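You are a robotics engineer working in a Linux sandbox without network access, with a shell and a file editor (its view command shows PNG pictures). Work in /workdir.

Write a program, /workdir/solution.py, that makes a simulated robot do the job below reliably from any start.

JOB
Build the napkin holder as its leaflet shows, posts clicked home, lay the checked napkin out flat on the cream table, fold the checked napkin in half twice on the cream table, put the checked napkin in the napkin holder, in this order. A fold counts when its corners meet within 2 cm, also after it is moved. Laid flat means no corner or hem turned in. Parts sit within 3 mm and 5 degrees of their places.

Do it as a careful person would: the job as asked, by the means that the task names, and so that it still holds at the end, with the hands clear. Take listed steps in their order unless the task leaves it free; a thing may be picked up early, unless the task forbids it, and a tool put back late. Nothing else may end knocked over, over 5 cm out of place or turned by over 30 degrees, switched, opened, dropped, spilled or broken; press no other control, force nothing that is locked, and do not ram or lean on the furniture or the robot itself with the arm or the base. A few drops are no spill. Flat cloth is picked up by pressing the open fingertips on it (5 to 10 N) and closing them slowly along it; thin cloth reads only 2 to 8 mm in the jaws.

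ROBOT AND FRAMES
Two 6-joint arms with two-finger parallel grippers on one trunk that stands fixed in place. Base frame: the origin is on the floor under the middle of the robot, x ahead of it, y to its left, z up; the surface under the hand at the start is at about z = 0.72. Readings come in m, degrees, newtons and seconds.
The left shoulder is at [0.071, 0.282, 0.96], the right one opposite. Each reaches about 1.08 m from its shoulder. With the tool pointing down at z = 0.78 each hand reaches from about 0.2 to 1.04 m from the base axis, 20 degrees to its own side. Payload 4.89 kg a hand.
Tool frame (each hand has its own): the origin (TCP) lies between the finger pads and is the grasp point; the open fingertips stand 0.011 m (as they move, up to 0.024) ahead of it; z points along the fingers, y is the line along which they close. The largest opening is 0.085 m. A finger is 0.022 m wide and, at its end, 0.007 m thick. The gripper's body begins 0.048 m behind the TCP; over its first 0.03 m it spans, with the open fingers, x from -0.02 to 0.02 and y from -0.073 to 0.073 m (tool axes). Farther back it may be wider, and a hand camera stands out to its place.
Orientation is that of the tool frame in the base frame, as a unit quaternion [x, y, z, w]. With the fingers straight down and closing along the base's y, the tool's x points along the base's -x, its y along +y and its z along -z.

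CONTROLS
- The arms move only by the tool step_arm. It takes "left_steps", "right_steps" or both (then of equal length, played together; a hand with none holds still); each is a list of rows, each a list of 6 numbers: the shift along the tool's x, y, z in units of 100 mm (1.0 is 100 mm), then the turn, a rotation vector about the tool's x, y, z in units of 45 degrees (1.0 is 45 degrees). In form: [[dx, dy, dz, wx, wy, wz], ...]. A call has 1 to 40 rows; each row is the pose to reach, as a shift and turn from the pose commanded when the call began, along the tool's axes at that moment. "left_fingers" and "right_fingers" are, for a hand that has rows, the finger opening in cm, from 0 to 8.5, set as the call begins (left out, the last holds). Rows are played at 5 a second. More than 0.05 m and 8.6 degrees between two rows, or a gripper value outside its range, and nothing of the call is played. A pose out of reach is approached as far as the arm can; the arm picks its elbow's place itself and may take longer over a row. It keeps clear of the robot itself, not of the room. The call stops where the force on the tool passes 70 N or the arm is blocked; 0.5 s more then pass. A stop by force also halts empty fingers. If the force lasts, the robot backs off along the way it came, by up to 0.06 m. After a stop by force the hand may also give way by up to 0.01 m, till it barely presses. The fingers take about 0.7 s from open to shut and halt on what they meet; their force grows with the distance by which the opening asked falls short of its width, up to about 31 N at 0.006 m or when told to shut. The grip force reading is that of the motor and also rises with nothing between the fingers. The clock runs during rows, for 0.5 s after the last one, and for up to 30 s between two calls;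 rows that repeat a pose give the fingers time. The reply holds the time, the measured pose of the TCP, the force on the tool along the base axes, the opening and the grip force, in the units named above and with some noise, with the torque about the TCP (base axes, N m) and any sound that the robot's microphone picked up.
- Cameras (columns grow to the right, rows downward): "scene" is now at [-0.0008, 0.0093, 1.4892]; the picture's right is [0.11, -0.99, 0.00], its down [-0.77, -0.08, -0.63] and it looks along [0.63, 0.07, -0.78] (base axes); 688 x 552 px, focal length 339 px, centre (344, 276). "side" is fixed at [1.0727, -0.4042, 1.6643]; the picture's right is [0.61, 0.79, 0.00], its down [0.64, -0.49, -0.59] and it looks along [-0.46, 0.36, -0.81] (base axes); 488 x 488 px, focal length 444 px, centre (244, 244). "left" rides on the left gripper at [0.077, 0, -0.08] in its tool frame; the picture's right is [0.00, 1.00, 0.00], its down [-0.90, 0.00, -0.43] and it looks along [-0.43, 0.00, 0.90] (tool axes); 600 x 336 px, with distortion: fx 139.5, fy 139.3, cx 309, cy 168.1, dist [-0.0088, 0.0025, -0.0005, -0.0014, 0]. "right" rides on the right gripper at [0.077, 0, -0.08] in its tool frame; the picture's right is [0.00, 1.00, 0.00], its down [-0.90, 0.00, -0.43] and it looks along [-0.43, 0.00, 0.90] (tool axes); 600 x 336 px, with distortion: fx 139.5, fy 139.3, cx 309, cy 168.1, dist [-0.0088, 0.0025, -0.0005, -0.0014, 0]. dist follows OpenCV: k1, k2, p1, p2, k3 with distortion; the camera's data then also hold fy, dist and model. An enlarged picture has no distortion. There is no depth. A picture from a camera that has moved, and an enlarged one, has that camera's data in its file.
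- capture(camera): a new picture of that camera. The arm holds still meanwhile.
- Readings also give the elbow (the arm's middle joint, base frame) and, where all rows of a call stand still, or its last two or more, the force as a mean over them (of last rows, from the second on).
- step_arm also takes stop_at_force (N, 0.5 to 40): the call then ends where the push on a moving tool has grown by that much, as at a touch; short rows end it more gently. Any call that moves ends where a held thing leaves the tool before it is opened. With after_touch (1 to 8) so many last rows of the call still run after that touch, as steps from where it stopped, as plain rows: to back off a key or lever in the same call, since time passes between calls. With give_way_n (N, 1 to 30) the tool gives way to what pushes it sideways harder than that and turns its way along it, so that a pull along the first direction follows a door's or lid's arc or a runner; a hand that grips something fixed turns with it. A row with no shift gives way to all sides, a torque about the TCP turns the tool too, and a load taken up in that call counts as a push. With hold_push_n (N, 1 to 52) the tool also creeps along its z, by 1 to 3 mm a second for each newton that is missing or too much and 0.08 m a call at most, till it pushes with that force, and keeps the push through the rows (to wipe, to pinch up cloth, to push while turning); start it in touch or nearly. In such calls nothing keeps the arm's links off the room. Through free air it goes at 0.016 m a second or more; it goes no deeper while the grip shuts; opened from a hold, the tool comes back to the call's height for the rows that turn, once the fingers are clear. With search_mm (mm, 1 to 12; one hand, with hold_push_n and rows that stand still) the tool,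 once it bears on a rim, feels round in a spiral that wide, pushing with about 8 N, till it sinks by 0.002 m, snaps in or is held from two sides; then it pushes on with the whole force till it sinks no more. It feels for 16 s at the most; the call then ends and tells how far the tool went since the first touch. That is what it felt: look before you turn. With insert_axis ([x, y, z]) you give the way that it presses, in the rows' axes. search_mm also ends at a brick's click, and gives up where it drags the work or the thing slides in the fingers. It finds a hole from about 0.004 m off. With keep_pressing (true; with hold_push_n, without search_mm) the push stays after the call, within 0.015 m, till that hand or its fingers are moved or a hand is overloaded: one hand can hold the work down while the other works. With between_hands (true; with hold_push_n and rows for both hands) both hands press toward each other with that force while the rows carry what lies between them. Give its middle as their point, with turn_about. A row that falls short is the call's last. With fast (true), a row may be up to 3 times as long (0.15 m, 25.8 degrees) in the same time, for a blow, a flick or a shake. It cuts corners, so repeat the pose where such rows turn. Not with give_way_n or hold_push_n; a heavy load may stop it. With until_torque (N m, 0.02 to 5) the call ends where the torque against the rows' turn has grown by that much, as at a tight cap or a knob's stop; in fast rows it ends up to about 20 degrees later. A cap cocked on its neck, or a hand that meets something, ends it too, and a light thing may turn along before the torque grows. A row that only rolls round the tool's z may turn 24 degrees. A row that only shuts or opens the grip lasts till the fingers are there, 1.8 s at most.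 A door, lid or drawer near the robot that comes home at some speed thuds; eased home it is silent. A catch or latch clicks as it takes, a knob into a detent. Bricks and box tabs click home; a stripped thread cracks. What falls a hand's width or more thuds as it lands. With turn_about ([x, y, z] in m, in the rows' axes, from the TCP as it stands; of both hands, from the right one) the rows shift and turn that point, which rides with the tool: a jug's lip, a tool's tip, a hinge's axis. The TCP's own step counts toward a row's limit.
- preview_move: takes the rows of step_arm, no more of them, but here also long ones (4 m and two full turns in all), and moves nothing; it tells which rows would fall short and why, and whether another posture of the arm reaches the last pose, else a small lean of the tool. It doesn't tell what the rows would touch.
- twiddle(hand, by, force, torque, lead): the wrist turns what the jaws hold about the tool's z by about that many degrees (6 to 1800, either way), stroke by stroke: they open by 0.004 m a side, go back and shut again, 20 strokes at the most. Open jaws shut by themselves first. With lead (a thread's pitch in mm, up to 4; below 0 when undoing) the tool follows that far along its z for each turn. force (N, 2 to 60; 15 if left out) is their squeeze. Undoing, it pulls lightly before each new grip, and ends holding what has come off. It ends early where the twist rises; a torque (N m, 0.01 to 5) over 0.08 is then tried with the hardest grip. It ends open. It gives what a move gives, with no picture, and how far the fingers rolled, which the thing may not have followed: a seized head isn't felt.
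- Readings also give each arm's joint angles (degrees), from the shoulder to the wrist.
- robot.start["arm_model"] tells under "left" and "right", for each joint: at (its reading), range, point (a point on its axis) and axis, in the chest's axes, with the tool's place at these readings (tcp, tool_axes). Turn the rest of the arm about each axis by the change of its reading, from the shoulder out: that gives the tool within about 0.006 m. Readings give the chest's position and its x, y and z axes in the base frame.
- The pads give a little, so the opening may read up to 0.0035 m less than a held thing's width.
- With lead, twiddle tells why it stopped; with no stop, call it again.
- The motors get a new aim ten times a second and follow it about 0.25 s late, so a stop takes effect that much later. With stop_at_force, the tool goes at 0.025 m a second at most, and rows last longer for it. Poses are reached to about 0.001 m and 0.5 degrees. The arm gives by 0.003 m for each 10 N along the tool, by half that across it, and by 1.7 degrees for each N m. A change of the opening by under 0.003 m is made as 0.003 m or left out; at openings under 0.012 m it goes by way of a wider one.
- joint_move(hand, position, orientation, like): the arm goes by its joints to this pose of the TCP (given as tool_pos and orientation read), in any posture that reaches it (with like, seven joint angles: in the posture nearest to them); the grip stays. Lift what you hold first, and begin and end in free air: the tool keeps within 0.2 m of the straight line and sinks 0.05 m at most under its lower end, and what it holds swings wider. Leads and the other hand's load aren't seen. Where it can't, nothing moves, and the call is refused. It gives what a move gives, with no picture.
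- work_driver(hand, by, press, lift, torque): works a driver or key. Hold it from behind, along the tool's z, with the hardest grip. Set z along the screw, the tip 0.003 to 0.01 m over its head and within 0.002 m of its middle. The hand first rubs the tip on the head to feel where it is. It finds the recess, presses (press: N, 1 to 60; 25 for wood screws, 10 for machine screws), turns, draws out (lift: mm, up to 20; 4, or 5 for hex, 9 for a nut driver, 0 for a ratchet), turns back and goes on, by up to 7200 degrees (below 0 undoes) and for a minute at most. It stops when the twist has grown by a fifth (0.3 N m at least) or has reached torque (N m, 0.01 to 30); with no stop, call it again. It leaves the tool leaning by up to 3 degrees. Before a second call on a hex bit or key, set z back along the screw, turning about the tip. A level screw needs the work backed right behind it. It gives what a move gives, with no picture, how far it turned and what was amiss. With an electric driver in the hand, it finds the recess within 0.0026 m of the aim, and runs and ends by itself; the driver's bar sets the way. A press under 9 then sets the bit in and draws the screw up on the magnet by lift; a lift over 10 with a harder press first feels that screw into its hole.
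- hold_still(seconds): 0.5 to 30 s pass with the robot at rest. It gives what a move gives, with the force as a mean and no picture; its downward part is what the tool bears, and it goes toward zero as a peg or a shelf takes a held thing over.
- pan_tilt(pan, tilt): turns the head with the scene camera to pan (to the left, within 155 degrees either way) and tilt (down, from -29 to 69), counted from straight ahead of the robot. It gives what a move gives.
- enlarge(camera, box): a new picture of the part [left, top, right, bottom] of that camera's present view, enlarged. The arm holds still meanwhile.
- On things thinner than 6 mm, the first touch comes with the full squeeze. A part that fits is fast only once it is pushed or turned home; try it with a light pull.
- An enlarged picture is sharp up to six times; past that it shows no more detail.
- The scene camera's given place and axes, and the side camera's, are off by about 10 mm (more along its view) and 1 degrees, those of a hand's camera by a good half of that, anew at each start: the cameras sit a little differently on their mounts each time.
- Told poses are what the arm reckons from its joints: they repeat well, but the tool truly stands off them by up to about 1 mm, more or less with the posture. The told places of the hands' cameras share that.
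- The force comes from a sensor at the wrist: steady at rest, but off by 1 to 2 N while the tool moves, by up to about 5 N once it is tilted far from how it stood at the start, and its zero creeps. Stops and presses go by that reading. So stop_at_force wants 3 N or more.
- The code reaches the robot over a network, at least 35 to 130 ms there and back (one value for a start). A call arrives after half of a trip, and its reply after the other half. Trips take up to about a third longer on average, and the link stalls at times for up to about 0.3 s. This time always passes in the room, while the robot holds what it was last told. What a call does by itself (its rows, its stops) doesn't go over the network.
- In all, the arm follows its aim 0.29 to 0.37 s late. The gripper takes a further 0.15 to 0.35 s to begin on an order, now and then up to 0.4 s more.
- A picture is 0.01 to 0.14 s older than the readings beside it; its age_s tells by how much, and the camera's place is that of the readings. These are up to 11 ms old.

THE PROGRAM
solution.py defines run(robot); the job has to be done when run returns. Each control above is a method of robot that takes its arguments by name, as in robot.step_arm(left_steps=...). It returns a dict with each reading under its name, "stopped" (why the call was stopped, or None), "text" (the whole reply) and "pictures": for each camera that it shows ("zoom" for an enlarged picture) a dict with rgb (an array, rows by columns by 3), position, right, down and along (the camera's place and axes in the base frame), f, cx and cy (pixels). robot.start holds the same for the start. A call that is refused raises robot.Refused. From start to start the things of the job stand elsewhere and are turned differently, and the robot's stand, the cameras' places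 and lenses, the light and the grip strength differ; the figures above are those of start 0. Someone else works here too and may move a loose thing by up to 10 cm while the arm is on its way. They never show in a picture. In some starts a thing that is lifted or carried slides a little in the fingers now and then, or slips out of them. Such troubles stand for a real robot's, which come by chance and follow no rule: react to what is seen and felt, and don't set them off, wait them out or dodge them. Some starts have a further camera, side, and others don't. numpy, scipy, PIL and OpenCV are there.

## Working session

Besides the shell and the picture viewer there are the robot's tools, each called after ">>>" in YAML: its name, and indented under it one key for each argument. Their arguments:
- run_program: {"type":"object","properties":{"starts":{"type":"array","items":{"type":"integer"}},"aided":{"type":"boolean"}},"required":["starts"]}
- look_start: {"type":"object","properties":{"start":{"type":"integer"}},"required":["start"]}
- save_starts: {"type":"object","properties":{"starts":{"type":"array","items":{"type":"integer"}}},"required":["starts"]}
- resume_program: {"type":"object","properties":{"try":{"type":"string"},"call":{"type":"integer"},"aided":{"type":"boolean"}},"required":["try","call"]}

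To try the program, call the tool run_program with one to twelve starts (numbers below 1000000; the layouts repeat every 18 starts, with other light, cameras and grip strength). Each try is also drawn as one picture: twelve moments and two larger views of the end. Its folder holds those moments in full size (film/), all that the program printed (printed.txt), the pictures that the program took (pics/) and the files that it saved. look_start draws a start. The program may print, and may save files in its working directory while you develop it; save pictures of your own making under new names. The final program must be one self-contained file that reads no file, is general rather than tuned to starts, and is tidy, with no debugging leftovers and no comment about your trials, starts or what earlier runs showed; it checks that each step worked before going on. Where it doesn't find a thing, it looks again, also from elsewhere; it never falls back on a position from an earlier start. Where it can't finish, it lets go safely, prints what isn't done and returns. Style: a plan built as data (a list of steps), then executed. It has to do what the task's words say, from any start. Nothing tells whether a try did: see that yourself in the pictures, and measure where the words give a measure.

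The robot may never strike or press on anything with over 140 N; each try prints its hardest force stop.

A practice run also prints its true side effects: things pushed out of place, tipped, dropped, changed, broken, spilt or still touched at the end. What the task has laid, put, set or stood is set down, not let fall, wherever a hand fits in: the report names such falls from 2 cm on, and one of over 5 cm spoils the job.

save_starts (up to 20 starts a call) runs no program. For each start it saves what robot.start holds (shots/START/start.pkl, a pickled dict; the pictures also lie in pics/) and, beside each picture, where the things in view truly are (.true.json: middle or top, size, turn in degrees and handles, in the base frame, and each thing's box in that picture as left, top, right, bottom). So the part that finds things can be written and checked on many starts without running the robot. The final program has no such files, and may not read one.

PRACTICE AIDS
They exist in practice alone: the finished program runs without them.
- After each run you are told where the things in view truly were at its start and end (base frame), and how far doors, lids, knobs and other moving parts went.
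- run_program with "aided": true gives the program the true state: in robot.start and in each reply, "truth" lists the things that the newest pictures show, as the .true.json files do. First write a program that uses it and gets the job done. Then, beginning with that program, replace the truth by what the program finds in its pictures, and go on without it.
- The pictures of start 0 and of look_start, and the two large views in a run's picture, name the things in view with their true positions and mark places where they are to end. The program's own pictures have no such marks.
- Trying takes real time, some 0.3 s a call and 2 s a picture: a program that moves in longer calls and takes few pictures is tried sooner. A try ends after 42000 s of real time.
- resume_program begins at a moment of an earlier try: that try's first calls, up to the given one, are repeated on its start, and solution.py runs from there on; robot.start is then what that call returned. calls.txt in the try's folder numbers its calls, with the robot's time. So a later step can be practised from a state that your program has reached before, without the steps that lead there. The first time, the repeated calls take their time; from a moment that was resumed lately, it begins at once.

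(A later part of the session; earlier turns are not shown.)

```bash
cd /workdir && wc -l src/*.py && cat src/fold.py
```

```text
   291 src/bench.py
   513 src/build.py
    74 src/cl0.py
    52 src/cl1.py
   542 src/cloth.py
   244 src/core.py
    50 src/d1.py
   138 src/dev.py
    82 src/dev0.py
    21 src/e1.py
    24 src/e10.py
    18 src/e11.py
    19 src/e12.py
    40 src/e13.py
    37 src/e14.py
    27 src/e15.py
    42 src/e16.py
    38 src/e17.py
    42 src/e18.py
    31 src/e19.py
    16 src/e2.py
    48 src/e20.py
    16 src/e21.py
    79 src/e22.py
     5 src/e23.py
    59 src/e24.py
    98 src/e25.py
   102 src/e26.py
    12 src/e27.py
    80 src/e28.py
     8 src/e29.py
    26 src/e3.py
    17 src/e4.py
    19 src/e5.py
    14 src/e6.py
    36 src/e7.py
    35 src/e8.py
    17 src/e9.py
    72 src/eye.py
    92 src/face.py
   158 src/find.py
   156 src/fit.py
   377 src/flat.py
   303 src/fold.py
   342 src/hands.py
    14 src/m1.py
    14 src/m2.py
    66 src/main.py
   154 src/outline.py
    75 src/page.py
    84 src/room.py
    47 src/rs.py
    20 src/x1.py
    21 src/x2.py
  5007 total


# ---------------------------------------------------------------- folding the napkin

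FIRM, HALF, STRIPE = 14, 0.156, 0.0064
# Stops as (way from the middle of the folded napkin's place, height, share of the lean).
LANDING = ((-0.17, 0.188, 0), (-0.16, 0.15, 0), (-0.06, 0.109, 0), (0.026, 0.028, 0.57))
Manner = collections.namedtuple("Manner", "width stretch leans landing leaving")
# The pleat of the first fold is laid over; that of the second is left standing, to carry the napkin by.
LAID_OVER = Manner(SIDE, 0.01, (35, 20), LANDING + ((0.057, 0.008, 1),), ((0.09, 0.022, 0.85), (0.082, 0.04, 0.3), (0.07, 0.04, 0)))
STANDING = Manner(SIDE / 2, 0.004, (-30, -15), LANDING + ((0.057, 0.004, 1), (0.057, 0.006, 0)), ((0.057, 0.12, 0),))
Fold = collections.namedtuple("Fold", "cost holds tools spin way centre lean manner")


def line_pinches(bench, ends, acrosses, gaps=(0.012,)):
    """The ways for both hands to raise a small, even pleat at the two ends of a line."""
    return two_handed(bench, [Hold(end, across, STILL, 0.038) for end, across in zip(ends, acrosses)], gaps)


def swinging(bench, tools, place, spin, height, spread=0.0):
    """The stops that carry the hanging napkin to that place and turn it on the way."""
    start = held_line(tools)[0]
    for share in np.linspace(0, 1, 2 + int(abs(spin) / 25))[:-1]:
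        yield swung(bench, tools, start + share * (at_height(place, TABLE) - start) + UP * height, share * spin, spread=spread)


def fold_course(bench, plan, tools, spread=0.0):
    """The stops that hang the halves up, those that draw them onto the table, the front one underneath, and those
    that take the open fingers off them."""
    def along(path):
        return (swung(bench, tools, plan.centre + plan.way * s + UP * z, plan.spin, plan.way, plan.lean * leaned, spread)
                for s, z, leaned in path)

    lifting = swinging(bench, tools, plan.centre + plan.way * LANDING[0][0], plan.spin, LANDING[0][1], spread)
    return lifting, along(plan.manner.landing), along(plan.manner.leaving)


def best_fold(bench, starts, manner, sequel):
    """The cheapest fold that the arms can do, or None. `starts` holds (cost, holds, tools, front); `sequel` tells the cost
    of the next step for a napkin that was drawn that way onto that place."""
    blocks, plans, known, best = bench.blocks(), [], {}, None
    for angle, x, y in itertools.product(range(0, 360, 30), (0, -0.04, -0.08, 0.05), (0, -0.05, 0.06, 0.12)):
        way, centre = direction(angle), bench.spot + vec(x, y, 0)
        foot = rim_of(centre + way * LANDING[0][0], way, 0, manner.width)
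        if min(clearance(bench, rim_of(centre, way, HALF + 0.01, manner.width), blocks[1:]), leeway(foot, blocks[1:])) > 0.01:
            for (cost, holds, tools, front), lean in itertools.product(starts, manner.leans):
                spin = wrap(angle - heading(front))
                if abs(spin) < 115:
                    cost += (2 * norm(centre - bench.spot) + abs(spin) * manner.width / 33 + abs(wrap(angle, 90)) / 200
                             + abs(manner.leans[0] - lean) / 20)
                    plans.append(Fold(cost, holds, tools, spin, way, centre, lean, manner))
    for plan in sorted(plans, key=lambda plan: plan.cost):
        if best is not None and plan.cost > best.cost - 0.1:
            break
        key = id(plan.centre)
        if plan.cost + known.get(key, 0) < (best.cost if best else np.inf) and passes(
                bench, plan.tools, itertools.chain(*fold_course(bench, plan, plan.tools)), blocks):
            if key not in known:
                known[key] = sequel(plan.centre, plan.way)
            if plan.cost + known[key] < (best.cost if best else np.inf):
                best = plan._replace(cost=plan.cost + known[key])
    return best


def first_fold(bench, napkin):
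    starts = []
    for k in range(2):
        a, b, c, d = np.roll(napkin.corners, -k, 0)
        ends = np.array([a + b, d + c]) / 2
        inward = unit(ends[1] - ends[0]) * 0.03
        for cost, holds, tools in line_pinches(bench, ends + (inward, -inward), (unit(b - a), unit(c - d)), (0.012, 0.07)):
            starts += [(0.5 * cost, holds, tools, np.cross(UP, inward) * sense) for sense in (1, -1)]

    def sequel(centre, way):
        pinches = line_pinches(bench, centre + np.outer((1, -1), way) * (HALF / 2 - 0.015), [np.cross(UP, way)] * 2)
        return 2 * max(0.05, min((cost for cost, _, _ in pinches), default=np.inf) - 0.7)

    return best_fold(bench, starts, LAID_OVER, sequel)


def second_fold(bench, napkin):
    middle, long, short = napkin.box()
    ends = np.array([np.mean([napkin.edge(middle + short * k, long * sense) for k in (-0.3, 0.3)], axis=0) for sense in (1, -1)])
    edges = np.array([napkin.edge(ends.mean(0), short * sense) for sense in (1, -1)])
    inward, across = unit(edges[1] - edges[0]) * 0.012, unit(ends[0] - ends[1])
    starts = [(0.7 * cost, holds, tools, np.cross(UP, inward) * sense)
              for cost, holds, tools in line_pinches(bench, edges + (inward, -inward), (across, across)) for sense in (1, -1)]

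    def sequel(centre, way):
        plan = best_stowing(bench, centre + way * (HALF / 2 + 0.02), way)
        return np.inf if plan is None else max(0.1, plan.cost - 1.1)

    return best_fold(bench, starts, STANDING, sequel)


def last_fold(bench, napkin):
    """Where the middle of the quartered napkin's newest fold would lie if it lay flat, and the way in which it faces."""
    middle, long, short = napkin.box()
    front = unit(min((long, -long, short, -short), key=lambda side: unit(side) @ bench.hems[-1]))
    return max(napkin.edge(middle, front), napkin.edge(middle, -front) + front * SIDE / 2, key=lambda edge: edge @ front), front


def stripe_offset(view, point, across, along):
    """How far from the point, along `across`, the clearest white stripe lies, or None; it is looked at over the stretch `along`."""
    offsets = np.arange(-0.024, 0.0245, 0.001)
    places = point + np.outer(offsets, across)[:, None] + np.outer(np.linspace(0, 1, 15), along)
    profile = ndimage.gaussian_filter1d(np.median(view.sample(view.project(places), view.logs[..., 0]), axis=1), 1.5)
    ridge = profile[7:-7] - np.maximum(profile[:-14], profile[14:])
    weights = np.maximum(ridge - ridge.max() / 2, 0)
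    return float(offsets[7:-7] @ weights / weights.sum()) if ridge.max() > 0.12 else None


def centred(bench, napkin, hand, tool, hold):
    """The tool pose moved along its closing line, so that the napkin's middle line lies midway between the fingers. That line
    is the edge of the middle stripe which faces the white hem."""
    inward = unit(napkin.middle - hold.point)
    offset = stripe_offset(bench.eyes[hand].look(area(hold.point, 0.06, 0)), hold.point, hold.across, inward * 0.025)
    white = np.sign(napkin.paleness(hold.across) - napkin.paleness(-hold.across))
    note('centred', hand, offset, round(napkin.paleness(hold.across) - napkin.paleness(-hold.across), 2))
    return tool if offset is None else shifted(tool, hold.across * (offset + white * STRIPE / 2))


def take_fold(bench, napkin, plan):
    """Pinch all the napkin's layers as the plan says; tells the ways in which its open sides will face once it is turned."""
    if plan is None:
        raise Spoilt("the napkin does not lie as it should, or not within reach")
    tools, holds, hems = plan.tools, plan.holds, bench.hems
    dbg_plan('fold', tools)
    note('plan', round(plan.cost, 2), 'spin', round(plan.spin), 'way', round(heading(plan.way)))
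    hover(bench, tools, holds)
    check_unmoved(bench, next(iter(tools)), napkin)
    if len(hems) < 2:
        tools = {hand: centred(bench, napkin, hand, tool, holds[hand]) for hand, tool in tools.items()}
    # Coming down on a slant, the fingertips lay the edge of the first fold over outward.
    caught = pinch(bench, tools, holds, *(FIRM, -hems[0] * 0.008) if len(hems) == 1 else (PUSH, STILL))
    dbg_even(bench, napkin, holds)
    dbg_hands(bench, 'shut', list(tools))
    if not caught:
        iron_out(bench, list(tools), napkin.middle)
        raise Trouble("the fingers did not catch the cloth")
    bench.hems = []
    return [turn(UP, plan.spin) @ hem for hem in hems]


def press_flat(bench, way):
    """Press the pleat under the fingertips down, which leans that way."""
    bench.rig.stay(HANDS, 1, fingers=0.004)
    tools = {hand: touching(at_height(apply(tool, UP * TIP), TABLE), tool[:3, :3]) for hand, tool in present(bench, HANDS).items()}
    press_on(bench, tools, PUSH, way * 0.008)
    move_hands(bench, [raised(present(bench, HANDS), 0.06)], 0.12)


def fold(bench, napkin, plan):
    """Pinch up the middle line, so that the halves hang together, and draw them onto the table."""
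    hems, tools = take_fold(bench, napkin, plan), present(bench, HANDS)
    carry(bench, [next(fold_course(bench, plan, tools)[0])], 0.12)
    lifting, landing, leaving = map(list, fold_course(bench, plan, tools, draw_taut(bench, plan.manner.stretch)))
    dbg_hands(bench, 'hang', HANDS[:1 + len(hems)])
    bench.napkin, bench.trail = plan.centre, -plan.way
    carry(bench, lifting[1:] + landing, 0.1)
    dbg_hands(bench, 'down', HANDS[:1])
    release(bench, 0.022, leaving)
    bench.hems = hems + [-plan.way]
    if plan.manner is LAID_OVER:
        dbg_hands(bench, 'loose', HANDS[:1])
        press_flat(bench, plan.way)
    lift_off(bench, HANDS)
    return see_napkin(bench)


def halved(bench, napkin):
    return len(bench.hems) == 1 and napkin.measures(SIDE, SIDE / 2, OVER)


def quartered(bench, napkin):
    return len(bench.hems) == 2 and napkin.measures(SIDE / 2, SIDE / 2, OVER)


OVER = 0.04


def fold_once(bench):
    napkin = last_seen(bench)
    bench.seen = fold(bench, napkin, first_fold(bench, napkin) if napkin.flat else None)
    if not halved(bench, bench.seen):
        raise Spoilt("the halves do not meet")


def fold_again(bench):
    """Where the hands cannot work on the halved napkin side by side, it is first turned to lie lengthwise."""
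    napkin = last_seen(bench)
    plan = second_fold(bench, napkin) if halved(bench, napkin) else None
    askew = wrap(heading(napkin.box()[1]), 180)
    if halved(bench, napkin) and (plan is None or plan.cost > 1.3 and abs(askew) > 20):
        turn_napkin(bench, napkin, bench.spot, -askew)
        napkin = see_napkin(bench)
        plan = second_fold(bench, napkin) if halved(bench, napkin) else None
    bench.seen = fold(bench, napkin, plan)
    if not quartered(bench, bench.seen):
        raise Spoilt("the quarters do not meet")


# ---------------------------------------------------------------- putting it away

# Stops as (way from the holder's middle, height, lean).
OVER_WALL = ((-0.165, 0.22, 0), (-0.165, 0.175, 0), (-0.1, 0.16, 10), (-0.03, 0.112, 20))
INTO_HOLDER = ((0.022, 0.064, 20), (0.052, 0.036, 12), (0.066, 0.022, 4))
OUT_OF_HOLDER = ((0.07, 0.034, 2), (0.076, 0.066, 0), (0.076, 0.14, 0))
Stowing = collections.namedtuple("Stowing", "cost holds tools spin way shift")


def edge_pinches(bench, edge, front):
    """The ways to turn up the edge that faces `front`, as (cost, holds, tools). The layers keep together best in two hands.
    The outer finger has to reach down to the table while the inner one stands on the cloth."""
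    middle, *ends = (Hold(edge - front * 0.01 + np.cross(UP, front) * side, front, -front * 0.021, 0.046) for side in (0, 0.064, -0.064))
    ways = two_handed(bench, ends, (0.012, 0.045)) + [(cost + 4, {hand: middle}, tools) for hand in HANDS
                                                      for cost, tools in takes(bench, {hand: middle})]
    return [(cost, holds, {hand: touching(ground(bench, apply(tool, UP * tip_reach(middle.bite))), leaning(front, 3) @ tool[:3, :3], middle.bite)
                           for hand, tool in tools.items()}) for cost, holds, tools in ways]


def stow_course(bench, plan, tools):
    """The stops that hang the folded napkin up and draw it over the holder's side, which bends its end back, those that
    lay it down, and those that take the open fingers off it."""
    def along(path):
        return (swung(bench, tools, middle + plan.way * s + UP * z, plan.spin, plan.way, lean, slack=30) for s, z, lean in path)

    middle = at_height(bench.holder[:3, 3], TABLE)
    lifting = swinging(bench, tools, middle + plan.way * OVER_WALL[0][0], plan.spin, OVER_WALL[0][1])
    return itertools.chain(lifting, along(OVER_WALL)), along(INTO_HOLDER), along(OUT_OF_HOLDER)


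def with_holder_slid(bench, shift):
    imagined = copy.copy(bench)
    imagined.holder = shifted(bench.holder, shift)
    return imagined


def holder_shifts(bench, rim):
    """The ways to slide the holder toward the robot's middle that keep it on the table and off the napkin."""
    yield STILL
    for x, y in itertools.product((0, -0.04, -0.08, -0.11), (0.06, 0.12, 0.17, 0.22, 0.27)):
        slid = with_holder_slid(bench, vec(x, y, 0))
        plate = rim_of(slid.holder[:3, 3], slid.holder[:3, 0], *SLAB.half[:2] * 2)
        if min(inside(bench.table, plate).min() + 0.02, leeway(plate, bench.fixtures()[1:])) > 0.003 and not on_holder(slid, rim, 0.03).any():
            yield vec(x, y, 0)


def best_stowing(bench, edge, front, may_slide=True):
    """The cheapest way to take the napkin by its last fold, whose middle lies at `edge` and faces `front`, into the holder."""
    plans, rim = [], rim_of(edge - front * SIDE / 4, front, SIDE / 2, SIDE / 2)
    for (cost, holds, tools), k, shift in itertools.product(
            edge_pinches(bench, edge, front), range(4), holder_shifts(bench, rim) if may_slide else [STILL]):
        way = direction(heading(bench.holder[:3, 0]) + 90 * k)
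        stretch = max(norm((bench.holder[:3, 3] + shift + way * 0.07 - bench.rig.arms[hand].root)[:2]) for hand in tools)
        # Other things may lie close behind the holder and to its right.
        spin, crowded = wrap(heading(way) - heading(front)), max(0, way[1], -way[0])
        if abs(spin) < 115:
            cost += abs(spin) / 200 + 1.5 * crowded + 0.15 * np.count_nonzero(shift) + norm(shift) + 6 * max(0, stretch - 0.91)
            plans.append(Stowing(cost, holds, tools, spin, way, shift))

    def feasible(plan):
        slid, shut = with_holder_slid(bench, plan.shift), dragged(plan.tools, plan.holds)
        stops = itertools.chain([raised(plan.tools, 0.1), plan.tools, shut], *stow_course(slid, plan, shut))
        return passes(slid, plan.tools, stops, slid.blocks())

    return next(filter(feasible, sorted(plans, key=lambda plan: plan.cost)), None)


def stowed(bench, napkin):
    return quartered(bench, napkin) and on_holder(bench, napkin.rim, -0.015).all()


def fetch_holder(bench):
    """Slide the holder back to where both hands reach it."""
    napkin = last_seen(bench)
    plan = best_stowing(bench, *last_fold(bench, napkin)) if quartered(bench, napkin) else None
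    note('plan fetch', plan and (round(plan.cost, 2), plan.shift))
    if plan is None or not plan.shift.any():
        return check_holder(bench)
    for seat, way in ((NEAR_SLAT, AHEAD), (LEFT_SLAT, LEFT)):
        if plan.shift @ way:
            pull_holder(bench, seat, plan.shift * way)


def put_away(bench):
    """Take the napkin by its last fold, where all its layers turn up together, and lay it in the holder."""
    fetch_holder(bench)
    napkin = see_napkin(bench)
    plan = best_stowing(bench, *last_fold(bench, napkin), may_slide=False) if quartered(bench, napkin) else None
    hems, hands = take_fold(bench, napkin, plan), list(plan.tools)
    lifting, landing, leaving = map(list, stow_course(bench, plan, present(bench, hands)))
    carry(bench, lifting, 0.1)
    dbg_hands(bench, 'hang', hands)
    bench.napkin = at_height(bench.holder[:3, 3], TABLE)
    carry(bench, landing, 0.025, stop_at_force=15)
    dbg_hands(bench, 'in', hands)
    release(bench, 0.022, leaving)
    bench.hems = hems
    lift_off(bench, hands)
    if not stowed(bench, see_napkin(bench)):
        raise Spoilt("the napkin does not lie neatly in the holder")
    dbg_again()
```

```bash
cd /workdir && cat src/x2.py src/rs.py; ls runs/071_start124/; cat tmp/queue.txt
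```

```text
RUN, PIC = '065_start124', 99
GAPE, DZ = 0.036, -0.001
def wide(bench, tag, hands):
    dbg_hands(bench, tag, hands)
    t = truth(bench.rig, 'checked napkin'); c = np.array(t[0]['own_corners']); o = at_height(c.mean(0), TABLE)
    print(f'{tag:6s}', [round(1000 * bench.rig.opening(h), 1) for h in HANDS], ' '.join('(%d %d %d)' % tuple(np.round(1000 * (x - o))) for x in c), (1000 * o[:2]).round(), t[0]['top_z'], round(1000 * max(norm(a - b) for a in c for b in c)))
def run(robot):
    queued()
    bench = revive(robot, RUN, PIC); rig = bench.rig; napkin = old_napkin(bench, RUN, PIC)
    plan = second_fold(bench, napkin); G = globals(); hov, rel, kept = hover, release, {}
    def rel2(b, o, s): kept.update(present(b, HANDS)); wide(b, 'down', HANDS); rel(b, o, [raised(present(b, HANDS), 0.04)]); wide(b, 'loose', HANDS); move_hands(b, s[-1:], 0.1)
    G['hover'] = lambda b, t, h: glide(b, [raised(t, 0.1)], 0.15, fingers=0.038); G['release'] = rel2
    napkin = fold(bench, napkin, plan); G['hover'], G['release'] = hov, rel
    plan = best_stowing(bench, *last_fold(bench, napkin), may_slide=False)
    hover(bench, kept, {h: Hold(0, 0, 0, GAPE) for h in HANDS})
    glide(bench, [raised(kept, 0.03)], 0.12); glide(bench, [raised(kept, DZ)], 0.04); wide(bench, 'at', HANDS)
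    rig.stay(HANDS, 5, fingers=0); wide(bench, 'shut', HANDS)
    lifting, landing, leaving = map(list, stow_course(bench, plan, present(bench, HANDS)))
    carry(bench, lifting, 0.1); wide(bench, 'hang', HANDS)
    carry(bench, landing, 0.025, stop_at_force=15); wide(bench, 'in', HANDS)
    bench.pinches = list(HANDS); release(bench, 0.022, leaving); wide(bench, 'end', HANDS)
class Revived:
    def __init__(self, robot, start): self._r, self.start = robot, start
    def __getattr__(self, n): return getattr(self._r, n)
def revive(robot, run, number):
    "a Bench as it was at picture `number` of that run"
    s = pickle.load(open(f'/workdir/runs/{run}/d{number:03d}_state.pk', 'rb'))
    start = dict(pickle.load(open('/workdir/shots/0/start.pkl', 'rb'))); start.update({k: v for k, v in robot.start.items() if k != 'pictures'})
    if 'eyes' not in s:
        start['pictures'] = {h: robot.capture(camera=h)['pictures'][h] for h in HANDS}
    bench = Bench(Revived(robot, start))
    if 'eyes' in s:
        for h in HANDS:
            e = bench.eyes[h]; e.mount, e.trim, e.white, e.lens.f, e.lens.centre = s['eyes'][h]
        bench.fitted = {k: POST if k[0] == 'post' else SLAT for k in s['fitted']}
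        for k, v in s['more'].items(): setattr(bench, k, v)
    else:
        for l in open(f'/workdir/runs/{run}/log.txt'):
            if '>> calib' in l:
                bench.eyes[l.split()[2]].trim = jolted(np.eye(4), np.array(l.split('[')[1].split(']')[0].split(), float) / 1000)
        bench.fitted = {k: POST if k[0] == 'post' else SLAT for k in SEATS}
    bench.table, bench.holder, bench.spot, bench.trail = s['table'], s['holder'], s['spot'], s['trail']
    bench.back, bench.back_end = s['back']
    bench.napkin = None if s['middle'] is None else at_height(s['middle'], TABLE)
    return bench
def peek(bench, hand, middle, distance=0.4):
    "picture of the napkin by this hand, leaving the other where it is"
    if 1:
        side = SIDES[hand]
        tool = bench.eyes[hand].aim(middle, distance, facing(0, 0, -side * 25), 0.07)
        bench.travel(hand, tool, fingers=0.085)
        view = bench.eyes[hand].look(area(middle, 0.24, 0))
    napkin, whole = trace(view, middle, lambda p: inside(bench.table, p) > -0.02)
    dbg_cloth(bench, view, napkin, whole)
    return napkin
def old_napkin(bench, run, number):
    d = pickle.load(open(f'/workdir/runs/{run}/d{number:03d}_cloth.pkl', 'rb'))[0]
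    v = View.__new__(View); v.__dict__.update(d); v.fingers = [(Shape(b), f) for b, f in d['fingers']]
    v.logs = np.log(cv2.GaussianBlur(v.rgb.astype(np.float32), (0, 0), 0.7) + 12)
    return trace(v, bench.napkin, lambda p: inside(bench.table, p) > -0.02)[0]
def close_up(bench, tag, hands):
    dbg_hands(bench, tag, hands, (245, 135, 373, 215))
    t = truth(bench.rig, 'checked napkin'); c = np.array(t[0]['own_corners']); o = at_height((bench.rig.place('left') + bench.rig.place('right')) / 2, TABLE)
    print(f'{tag:6s}', [round(1000 * bench.rig.opening(h), 1) for h in HANDS], ' '.join('(%d %d %d)' % tuple(np.round(1000 * (x - o))) for x in c))
def queued():
    lines = open('/workdir/tmp/queue.txt').read().strip().split('\n')
    open('/workdir/tmp/queue.txt', 'w').write('\n'.join(lines[1:]))
    print(lines[0]); exec(lines[0], globals())
c001.jpg
calls.txt
d001_cloth.pkl
d001_state.pk
film
film.png
log.txt
pics
printed.txt
s013l_shut.jpg
s014r_shut.jpg
s017l_hang.jpg
s018r_hang.jpg
s020l_down.jpg
s021l_down.jpg
s022r_down.jpg
s025l_loose.jpg
s026r_loose.jpg
s037l_at.jpg
s038r_at.jpg
s040l_shut.jpg
s041r_shut.jpg
s044l_hang.jpg
s045r_hang.jpg
s047l_in.jpg
s048r_in.jpg
s051l_end.jpg
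s052r_end.jpg
solution.py
```

```bash
cd /workdir && cat src/hands.py src/room.py src/main.py
```

```text
# ---------------------------------------------------------------- hands on cloth

PUSH, STILL = 6, np.zeros(3)
NARROW, IRON, WIDE, TWO_LAYERS = 0.014, 0.07, 0.084, 0.00225
# Two fingertips, `bite` apart along `across`, press on the cloth about `point` and go to the opening `end` while the hand
# moves by `drag`. A `single` hold is to take only the uppermost of several layers.
Hold = collections.namedtuple("Hold", "point across drag bite end single", defaults=(0.008, False))


def look_down(bench, middle, distance, half=None):
    """A picture from as straight above the place as either hand's camera can get."""
    options, blocks = [], bench.blocks()
    for hand, yaw, lean in itertools.product(HANDS, (0, 90, -90, 170, -170), range(0, 60, 10)):
        root = bench.rig.arms[hand].root
        axes = turn(direction(heading(middle - root) - 90), lean) @ facing(yaw)
        tool = bench.eyes[hand].aim(middle, distance, axes, 0.07)
        if bench.room(hand, tool, 0.085, blocks) > 0.02:
            options.append((lean + abs(yaw) / 40 + 3 * norm(middle - root), hand, tool))
    if not options:
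        raise Trouble("no camera gets over that place")
    _, hand, tool = min(options, key=lambda option: option[0])
    bench.take_over(hand)
    bench.travel(hand, tool, fingers=0.085)
    return bench.eyes[hand].look(None if half is None else area(middle, half, 0))


def on_holder(bench, points, margin=0.0):
    return np.abs(apply(np.linalg.inv(bench.holder), points)[..., :2]).max(-1) < SLAB.half[0] + margin


def ground(bench, point):
    """The point on what bears the cloth there: the holder's plate or the table."""
    return at_height(point, PLATE_TOP if on_holder(bench, point) else TABLE)


def see_napkin(bench):
    """The napkin's outline; where it is not all in view, the camera follows it or searches."""
    places = [bench.spot + LEFT * y for y in (0, 0.3, -0.3, -0.6)]
    middle = places[1] if bench.napkin is None else bench.napkin
    distance, half = (0.42, 0.15) if len(bench.hems) == 2 else (0.46, 0.255)

    def allowed(points):
        hidden = (points[..., 0] > bench.back + 0.01) & (points[..., 1] < bench.back_end - 0.03)
        return (inside(bench.table, points) > -0.02) & ~hidden

    for _ in range(7):
        view = look_down(bench, middle, distance, half)
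        napkin, whole = trace(view, ground(bench, middle), allowed)
        dbg_cloth(bench, view, napkin, whole)
        if whole and norm(napkin.middle - middle) < 0.12:
            bench.napkin = at_height(napkin.middle, TABLE)
            return napkin
        if napkin is None and not places:
            break
        middle = places.pop(0) if napkin is None else at_height(napkin.middle, TABLE)
        distance = min(distance + 0.04, 0.56)
        half = 0.55 * distance
    raise Trouble("the napkin does not show")


def last_seen(bench):
    napkin, bench.seen = bench.seen or see_napkin(bench), None
    return napkin


def leaning(way, degrees):
    """The turn that swings the fingertips back against that way."""
    return turn(direction(heading(way) + 90), degrees)


def fingertips(bench, hand):
    return apply(bench.rig.tool(hand), UP * tip_reach(bench.rig.opening(hand)))


def present(bench, hands):
    return {hand: bench.rig.tool(hand) for hand in hands}


def raised(tools, height, aside=STILL):
    return {hand: shifted(tool, UP * height + aside) for hand, tool in tools.items()}


def dragged(tools, holds):
    return {hand: shifted(tool, holds[hand].drag) for hand, tool in tools.items()}


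def reaching(bench, hand, point, axes, most=60):
    """Like touching, with the tool swung out of these axes as little as the arm needs, by `most` degrees at most."""
    arm, tools = bench.rig.arms[hand], []
    pivot = direction(heading(point - arm.root) - 90)
    for swing in (swing for swing in (0, 10, -10, 20, -20, 30, 40, 50, 60) if swing <= most):
        tools.append(touching(point, turn(pivot, swing) @ axes))
        if arm.margin(tools[-1]) > 10:
            return tools[-1]
    return max(tools, key=arm.margin)


def contacts(bench, hand, hold):
    """The poses, cheapest first with their cost, that put both fingertips down for that hold."""
    found, arm, blocks = [], bench.rig.arms[hand], bench.blocks()[1:]
    for side, tilt in itertools.product((90, -90), (0, 8, -8, 15, -15, 28, -28, 40, -40)):
        axes = facing(heading(hold.across) + side, tilt)
        tool = touching(ground(bench, hold.point - axes[:, 0] * 0.011 * np.sign(tilt)), axes, hold.bite)
        room = min(bench.room(hand, shifted(tool, shift + UP * 0.005), max(hold.bite, 0.06), blocks)
                   for shift in (STILL, UP * 0.1, hold.drag * 1.3, hold.drag + UP * 0.1)[:4 if hold.drag.any() else 2])
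        if room > 0.002:
            found.append((abs(tilt) / 20 + (arm.yaw(tool) / 250) ** 2 + max(0, 12 - arm.margin(tool)) / 8 + 20 * max(0, 0.02 - room), tool))
    return sorted(found, key=lambda contact: contact[0])


def takes(bench, holds, gap=0.012):
    """The cheapest ways, as (cost, tools), in which one hand or both can take their holds and stay that far apart."""
    found = {}
    choices = itertools.product(*(contacts(bench, hand, hold)[:14] for hand, hold in holds.items()))
    for cost, choice in sorted(((sum(cost for cost, _ in choice), choice) for choice in choices), key=lambda item: item[0]):
        tools = {hand: tool for hand, (_, tool) in zip(holds, choice)}
        sides = tuple(tool[:3, 1] @ holds[hand].across > 0 for hand, tool in tools.items())
        if sides not in found and (len(tools) == 1 or min(apart(bench, tools), apart(bench, dragged(tools, holds))) > gap):
            found[sides] = cost, tools
    return list(found.values())


def either_hand(first, second):
    """The ways to share two holds between the hands without crossing the arms much."""
    return [dict(zip(HANDS, pair)) for pair in ((first, second), (second, first)) if unit(pair[0].point - pair[1].point)[1] > -0.28]


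def two_handed(bench, holds, gaps=(0.012,)):
    """The ways for both hands to take the two holds with those gaps between them, as (cost, holds, tools)."""
    return list({cost: (cost, pair, tools) for pair in either_hand(*holds) for gap in gaps
                 for cost, tools in takes(bench, pair, gap)}.values())


def shared_out(bench, holds):
    """Deals the holds out in turns, as (holds, tools): to both hands at once where they stay well apart and do not pull
    against each other."""
    while holds:
        first, holds = holds[0], holds[1:]
        shares = [{hand: first} for hand in HANDS] + [pair for hold in holds if unit(first.drag) @ unit(hold.drag) > -0.5
                                                      for pair in either_hand(first, hold)]
        turns = [(cost + (len(share) == 1) * (0.8 + 0.5 * all(tool[2, 3] > TABLE + 0.2 for tool in present(bench, share).values())),
                  share, tools) for share in shares for cost, tools in takes(bench, share, 0.05)[:1]]
        if turns:
            _, share, tools = min(turns, key=lambda option: option[0])
            holds = [hold for hold in holds if not any(hold is taken for taken in share.values())]
            yield share, tools


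def passes(bench, start, stops, blocks):
    """Can the hands go on from the start through the stops, each a pose by hand, without winding a wrist round?"""
    arms, legs = bench.rig.arms, []
    for stop in stops:
        for hand, tool in stop.items():
            if arms[hand].margin(tool) < 6 or abs(arms[hand].yaw(tool) - arms[hand].yaw(start[hand])) > 100 \
                    or norm((tool[:3, 3] - arms[hand].root)[:2]) < 0.235:
                return False
            if bench.room(hand, tool, 0.02, blocks[1:] if apply(tool, UP * TIP)[2] < TABLE + 0.02 else blocks) < 0.001:
                return False
            legs.append((hand, start[hand], tool))
        if len(stop) == 2 and apart(bench, stop) < 0.004:
            return False
        start = stop
    return all(bench.room(hand, arms[hand].line(begin, end)[0](0.5), 0.02, blocks[1:]) > 0 for hand, begin, end in legs)


def held_line(tools):
    """The middle, on the table, between the shut fingertips, and the way from there to those of the first hand."""
    tips = [at_height(apply(tool, UP * TIP), TABLE) for tool in tools.values()]
    return (tips[0] + tips[-1]) / 2, (tips[0] - tips[-1]) / 2


def swung(bench, tools, place, spin, way=AHEAD, lean=0.0, spread=0.0, slack=20):
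    """The hands moved as one to that place: turned about the vertical by `spin`, leaned, and each by `spread` farther
    from the other. Where an arm needs it, its hand swings out of that lean by up to `slack`."""
    half = held_line(tools)[1]
    half = turn(UP, spin) @ (half + unit(half) * spread)
    return {hand: reaching(bench, hand, place + half * SIDES[hand], leaning(way, lean) @ turn(UP, spin) @ tool[:3, :3], slack)
            for hand, tool in tools.items()}


def move_hands(bench, stops, speed, **options):
    """Move through the stops, each a tool pose by hand."""
    return bench.rig.follow({hand: [stop[hand] for stop in stops] for hand in stops[0]}, speed=speed, **options)


def glide(bench, stops, speed, **options):
    """Move through the stops and make sure that the hands arrive."""
    reply = move_hands(bench, stops, speed, **options)
    if reply["stopped"] or any(norm(bench.rig.place(hand) - tool[:3, 3]) > 0.01 for hand, tool in stops[-1].items()):
        raise Trouble(f"the hands did not get there: {reply['stopped']}")


def hover(bench, tools, holds):
    """Bring one hand or both to 0.1 m over these poses; two hands come in together, each from its own side."""
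    rig, blocks, above = bench.rig, bench.blocks(), raised(tools, 0.1)
    if len(tools) == 1:
        hand, = tools
        bench.take_over(hand)
        return bench.travel(hand, above[hand], fingers=holds[hand].bite)
    for hand in sorted(HANDS, key=lambda hand: SIDES[hand] * rig.place(hand)[1]):
        aside = (shifted(above[hand], (LEFT * SIDES[hand] + UP / 3) * y) for y in (0.12, 0.08, 0.04))
        bench.travel(hand, next((tool for tool in aside if bench.room(hand, tool, 0.06, blocks) > 0.005), above[hand]),
                     fingers=holds[hand].bite)
    glide(bench, [above], 0.15)


def check_unmoved(bench, hand, napkin):
    """Make sure, from close by, that the napkin still lies as it was seen."""
    view, rim = bench.eyes[hand].look(napkin.rim), napkin.rim[::5]
    rim = rim[np.linalg.norm(rim - fingertips(bench, hand), axis=1) < 0.22]
    inward = np.array([unit(napkin.middle - point) for point in rim])
    within, beyond = blueness(view, rim + inward * 0.018), blueness(view, rim - inward * 0.022)
    wrong = np.sum(within < 0.1) + np.sum(beyond > 0.35)
    note('unmoved', wrong, np.isfinite(within).sum())
    if wrong > 0.25 * np.isfinite(within).sum() + 2:
        raise Trouble("the napkin is no longer where it was")


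def press_on(bench, tools, push, slant=STILL):
    """Lower the fingertips to these poses, moving by `slant` as they come down, till they press on the cloth."""
    glide(bench, [raised(tools, 0.025, -slant)], 0.12)
    move_hands(bench, [raised(tools, 0.002)], 0.025, stop_at_force=6)
    bench.rig.stay(list(tools), 4, hold_push_n=push)


def holding(bench, hand):
    return 0.0002 < bench.rig.opening(hand) < 0.018


def pinch(bench, tools, holds, push, slant=STILL):
    """Gather the cloth into a pleat, take the weight off the fingertips and shut them; tells whether all have caught it."""
    rig = bench.rig
    press_on(bench, tools, push, slant)
    longest, bench.pinches = max(norm(hold.drag) for hold in holds.values()), sorted({*bench.pinches, *tools})
    end = min(hold.end for hold in holds.values())
    if move_hands(bench, [dragged(present(bench, tools), holds)], max(longest / 4, 0.001),
                  rest=1 if longest else 4, fingers=end, hold_push_n=push)["stopped"]:
        raise Trouble("the fingers met something hard while they shut")
    rig.follow({hand: [shifted(rig.tool(hand), UP * (0.00065 * max(rig.force(hand)[2] - 1.5, push - 2) + 0.0022 * (end > NARROW)))]
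                for hand in tools})
    dbg_hands(bench, 'tent', list(tools) if end > NARROW else [])
    weak = list(tools)
    for openings in ((0,), (0,), (0.006, 0)):
        for opening in openings if weak else ():
            rig.stay(weak, 4, fingers=opening)
        weak = [hand for hand in tools if rig.state[hand + "_gripper_force"] < 14]
        note('weak', [(rig.opening(hand), rig.state[hand + '_gripper_force']) for hand in weak]) if weak else 0
    note('pinch', [(rig.opening(hand), rig.state[hand + '_gripper_force']) for hand in tools])
    return all(holding(bench, hand) for hand in tools)


def ironing(tool, middle):
    """How a hand moves while it opens, so that the finger nearer to the napkin's middle stays where it is."""
    across = unit(at_height(tool[:3, 1], 0))
    return across * np.clip(2 * across @ unit(apply(tool, UP * TIP) - middle), -1, 1) * (IRON / 2 + 0.002)


def withdrawn(tools):
    return {hand: shifted(tool, UP * 0.05 - tool[:3, 2] * 0.03) for hand, tool in tools.items()}


def iron_out(bench, hands, middle):
    """Open these pinches on the table, so that the fingers smooth the gathered cloth away from its middle where there is room."""
    blocks, ends = bench.blocks()[1:], {}
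    bench.rig.stay(hands, 5, hold_push_n=PUSH)
    for hand, tool in present(bench, hands).items():
        end = shifted(tool, ironing(tool, middle))
        ends[hand] = end if bench.room(hand, end, IRON, blocks) > 0 else tool
    longest = max(norm(end[:3, 3] - bench.rig.place(hand)) for hand, end in ends.items())
    move_hands(bench, [ends], max(0.005, longest / 2), rest=2, fingers=IRON, hold_push_n=PUSH)
    bench.pinches = [hand for hand in bench.pinches if hand not in hands]
    move_hands(bench, [raised(present(bench, hands), 0.015), withdrawn(present(bench, hands))], 0.12)


def release(bench, opening, stops):
    """Open the fingers and draw them off the cloth through the stops."""
    bench.rig.stay(bench.pinches, 4, fingers=opening)
    bench.pinches = []
    move_hands(bench, stops, 0.1)


def carry(bench, stops, speed, **options):
    """Move the cloth through the stops."""
    glide(bench, stops, speed, **options)
    if not all(holding(bench, hand) for hand in stops[0]):
        raise Trouble("the cloth has slipped from the fingers")


def draw_taut(bench, most):
    """Move the hands apart, each by `most` at most, till the cloth pulls; tells how far each is to stay out."""
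    before = held_line(present(bench, HANDS))[1]
    bench.rig.follow({hand: [shifted(bench.rig.tool(hand), unit(before) * side * most)] for hand, side in SIDES.items()},
                     speed=0.025, stop_at_force=3)
    after = held_line(present(bench, HANDS))[1]
    note('span', round(2 * norm(before), 3), round(2 * norm(after), 3))
    return max(0.0, norm(after) - norm(before) - 0.003)


def lift_off(bench, hands):
    """Raise the hands well clear, so that no cloth stays caught on a finger; arms that lie close together draw apart."""
    rig, blocks, ends = bench.rig, bench.blocks(), {}
    close = apart(bench, present(bench, HANDS)) < 0.08
    for hand in HANDS if close else hands:
        home, rise = unit(at_height(rig.arms[hand].root - rig.place(hand), 0)), max(0, TABLE + 0.24 - rig.place(hand)[2])
        options = [shifted(rig.tool(hand), UP * rise + home * back + LEFT * SIDES[hand] * 0.08 * close)
                   for back in (0.06 * close, 0.1, 0.18, 0, -0.05)]
        ends[hand] = max(options, key=lambda tool: min(bench.room(hand, tool, WIDE, blocks), 0.01))
    move_hands(bench, [ends], 0.15)


def draw_back(bench, hands):
    for hand in hands:
        if bench.rig.place(hand)[2] < TABLE + 0.1:
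            move_hands(bench, [withdrawn(present(bench, [hand]))], 0.1)
    if hands:
        lift_off(bench, hands)
    for hand in hands:
        bench.park(hand)


def lay_down(bench, hands):
    """Let the cloth that hangs from these hands sink onto the free spot."""
    tools = present(bench, hands)
    middle, half = held_line(tools)
    height = max(0.25, max(fingertips(bench, hand)[2] for hand in hands) - TABLE)
    bench.napkin, bench.trail = bench.spot, None
    for place in (middle + UP * height, bench.spot + UP * height, bench.spot + UP * 0.03):
        move_hands(bench, [{hand: reaching(bench, hand, place + half * SIDES[hand], facing(bench.rig.arms[hand].yaw(tool)))
                            for hand, tool in tools.items()}], 0.15)


def free_hands(bench):
    """Lay down whatever cloth the hands still hold, let go and draw the hands back."""
    laden = [hand for hand in bench.pinches if holding(bench, hand)]
    if any(fingertips(bench, hand)[2] > TABLE + 0.06 for hand in laden):
        draw_back(bench, [hand for hand in HANDS if hand not in laden])
        lay_down(bench, laden)
    if bench.pinches:
        release(bench, 0.035, [raised(present(bench, bench.pinches), 0.05)])
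    draw_back(bench, HANDS)


# ---------------------------------------------------------------- a place for the napkin

def bare_cells(view, plan):
    """Where the view shows smooth table or the napkin."""
    maps = colour_maps(view)
    grain = np.hypot(*np.gradient(cv2.GaussianBlur(view.logs[..., 1], (0, 0), 0.8)))
    napkin = ndimage.binary_opening(plan.draw(view, maps["napkin"]) > 0.5, iterations=2)
    smooth = plan.draw(view, maps["table"] * ramp(grain, 0.05, 0.025)) > 0.5
    return ndimage.binary_opening(smooth | ndimage.binary_dilation(napkin, iterations=10), np.ones((13, 13)))


def survey(bench):
    """Find how far the things behind the holder reach; tells how far the holder can slide to the right."""
    holder = bench.holder[:3, 3]
    plan = Plan(holder, 0.9, 0.005)
    places = plan.grid()
    free = on_holder(bench, places, 0.035)
    for y in (-0.35, 0, 0.4):
        view = look_down(bench, at_height(holder + LEFT * y, TABLE), 0.5)
        free |= bare_cells(view, plan)
        dbg(view, 'map')
    taken = ~ndimage.binary_closing(free, iterations=3) & (inside(bench.table, places) > 0.04)
    taken = places[ndimage.binary_opening(taken, np.ones((5, 5)))] - holder
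    behind = taken[(taken[:, 0] > 0.12) & (taken[:, 0] < 0.26) & (np.abs(taken[:, 1]) < 0.45)] + holder
    if len(behind):
        bench.back, bench.back_end = max(bench.back, behind[:, 0].min()), behind[:, 1].max() + 0.02
    beside = taken[(np.abs(taken[:, 0]) < 0.1) & (taken[:, 1] < 0)]
    return min(0.45, -beside[:, 1].max(initial=-1) - SLAB.half[0] - 0.02)


def leeway(points, blocks):
    """How far the points on the table stay from the blocks."""
    return room_around(np.c_[points[:, :2], np.full(len(points), TABLE + 0.01), np.zeros(len(points))], blocks)


def clearance(bench, points, blocks):
    """How far the points on the table stay from its edge and from the blocks."""
    return min(inside(bench.table, points).min(), leeway(points, blocks))


def rim_of(middle, along, length, width):
    """Points round a rectangle whose length lies along that way."""
    spots = np.array([(a, b) for a in (-0.5, 0, 0.5) for b in (-0.5, 0, 0.5)])
    return middle + spots @ (along * length, np.cross(UP, along) * width)


def strain(bench, spot):
    """How awkward it is for the arms to work on a napkin that is spread out about the spot."""
    total = 0.0
    for hand, side in SIDES.items():
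        near, far = (norm(at_height(spot + vec(x, side * SIDE / 2, 0) - bench.rig.arms[hand].root, 0))
                     for x in (-SIDE / 2, SIDE / 2))
        total += (max(0, far - 0.8) / 0.1) ** 2 + (max(0, 0.45 - near) / 0.07) ** 2
    return total + (max(0, 0.57 - spot[0]) / 0.06) ** 2 + (max(0, abs(spot[1]) - 0.05) / 0.12) ** 2


def choose_spot(bench):
    """Choose a free spot for the napkin that both hands reach, and a berth for the holder to the right of it."""
    bench.heap = None
    check_holder(bench)
    run, holder, blocks = survey(bench), bench.holder[:3, 3], bench.fixtures()[1:]

    def cost(spot):
        shift = max(0, holder[1] - spot[1] + 0.43)
        spare = clearance(bench, rim_of(spot, AHEAD, SIDE, SIDE + 0.08), blocks)
        if spare < 0.01 or shift > run + 0.07:
            return np.inf
        return strain(bench, spot) + shift + 20 * max(0, shift - run) + 40 * max(0, 0.035 - spare)

    bench.spot = min(Plan(holder, 0.6, 0.015).grid().reshape(-1, 3), key=cost)
    if cost(bench.spot) == np.inf:
        raise Trouble("there is no room on the table for the napkin")
    shift = np.clip(holder[1] - bench.spot[1] + 0.43, 0, run)
    bench.berth = holder - LEFT * shift - AHEAD * min(0.03, shift / 4)
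    note('room', bench.spot, 'run', run, 'shift', shift, 'back', bench.back, bench.back_end, 'holder', holder)


def clear_spot(bench):
    shift = at_height(np.minimum(bench.berth - bench.holder[:3, 3], 0), 0)
    if shift[1] < -0.025:
        bench.seen = None
        pull_holder(bench, RIGHT_SLAT, shift)


# ---------------------------------------------------------------- the plan

Step = collections.namedtuple("Step", "name action arguments recovery attempts")


def recover_napkin(bench):
    bench.seen = None
    free_hands(bench)


FRESH_START = Step("slide the holder aside", clear_spot, (), recover_napkin, 4)
PLAN = [
    Step("find the base and its parts", get_bearings, (), None, 3),
    Step("click the far left post home", fit_part, (("post", 0),), sort_out_parts, 6),
    Step("click the far right post home", fit_part, (("post", 3),), sort_out_parts, 6),
    Step("click the near left post home", fit_part, (("post", 1),), sort_out_parts, 6),
    Step("click the near right post home", fit_part, (("post", 2),), sort_out_parts, 6),
    Step("slide the left slat in", fit_part, (LEFT_SLAT,), sort_out_parts, 6),
    Step("slide the right slat in", fit_part, (RIGHT_SLAT,), sort_out_parts, 6),
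    Step("slide the near slat in", fit_part, (NEAR_SLAT,), sort_out_parts, 6),
    Step("slide the far slat in", fit_part, (FAR_SLAT,), sort_out_parts, 6),
    Step("find room for the napkin", choose_spot, (), None, 3),
    FRESH_START,
    Step("lay the napkin out flat", lay_flat, (), recover_napkin, 2),
    Step("fold the napkin in half", fold_once, (), recover_napkin, 10),
    Step("fold the napkin in half again", fold_again, (), recover_napkin, 10),
    Step("put the napkin in the holder", put_away, (), recover_napkin, 8),
    Step("take the hands away", draw_back, (HANDS,), None, 2),
]


def work_through(bench, mishaps):
    """Carry the plan out, with new attempts where a step fails; tells the steps that are not done."""
    failures, index, recovery = collections.Counter(), 0, None
    while index < len(PLAN):
        step = PLAN[index]
        try:
            if recovery is not None:
                recovery(bench)
            note('STEP', step.name, round(time.time() - T0))
            step.action(bench, *step.arguments)
            index, recovery = index + 1, None
        except mishaps as trouble:
            print(f"{step.name}: {trouble}")
            note('TROUBLE', trouble)
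            failures[step.name] += 1
            index, recovery = PLAN.index(FRESH_START) if isinstance(trouble, Spoilt) else index, step.recovery
            if failures[step.name] >= step.attempts:
                break
    return PLAN[index:]


def run(robot):
    bench, mishaps = Bench(robot), (Trouble, robot.Refused)
    try:
        undone = work_through(bench, mishaps)
    except TimeUp:
        return print('TIME UP')
    for let_go_of in (put_back, free_hands) if undone else ():
        try:
            let_go_of(bench)
        except mishaps as trouble:
            print(f"letting go: {trouble}")
    print("Not done: " + "; ".join(step.name for step in undone) if undone else "Done.")
```

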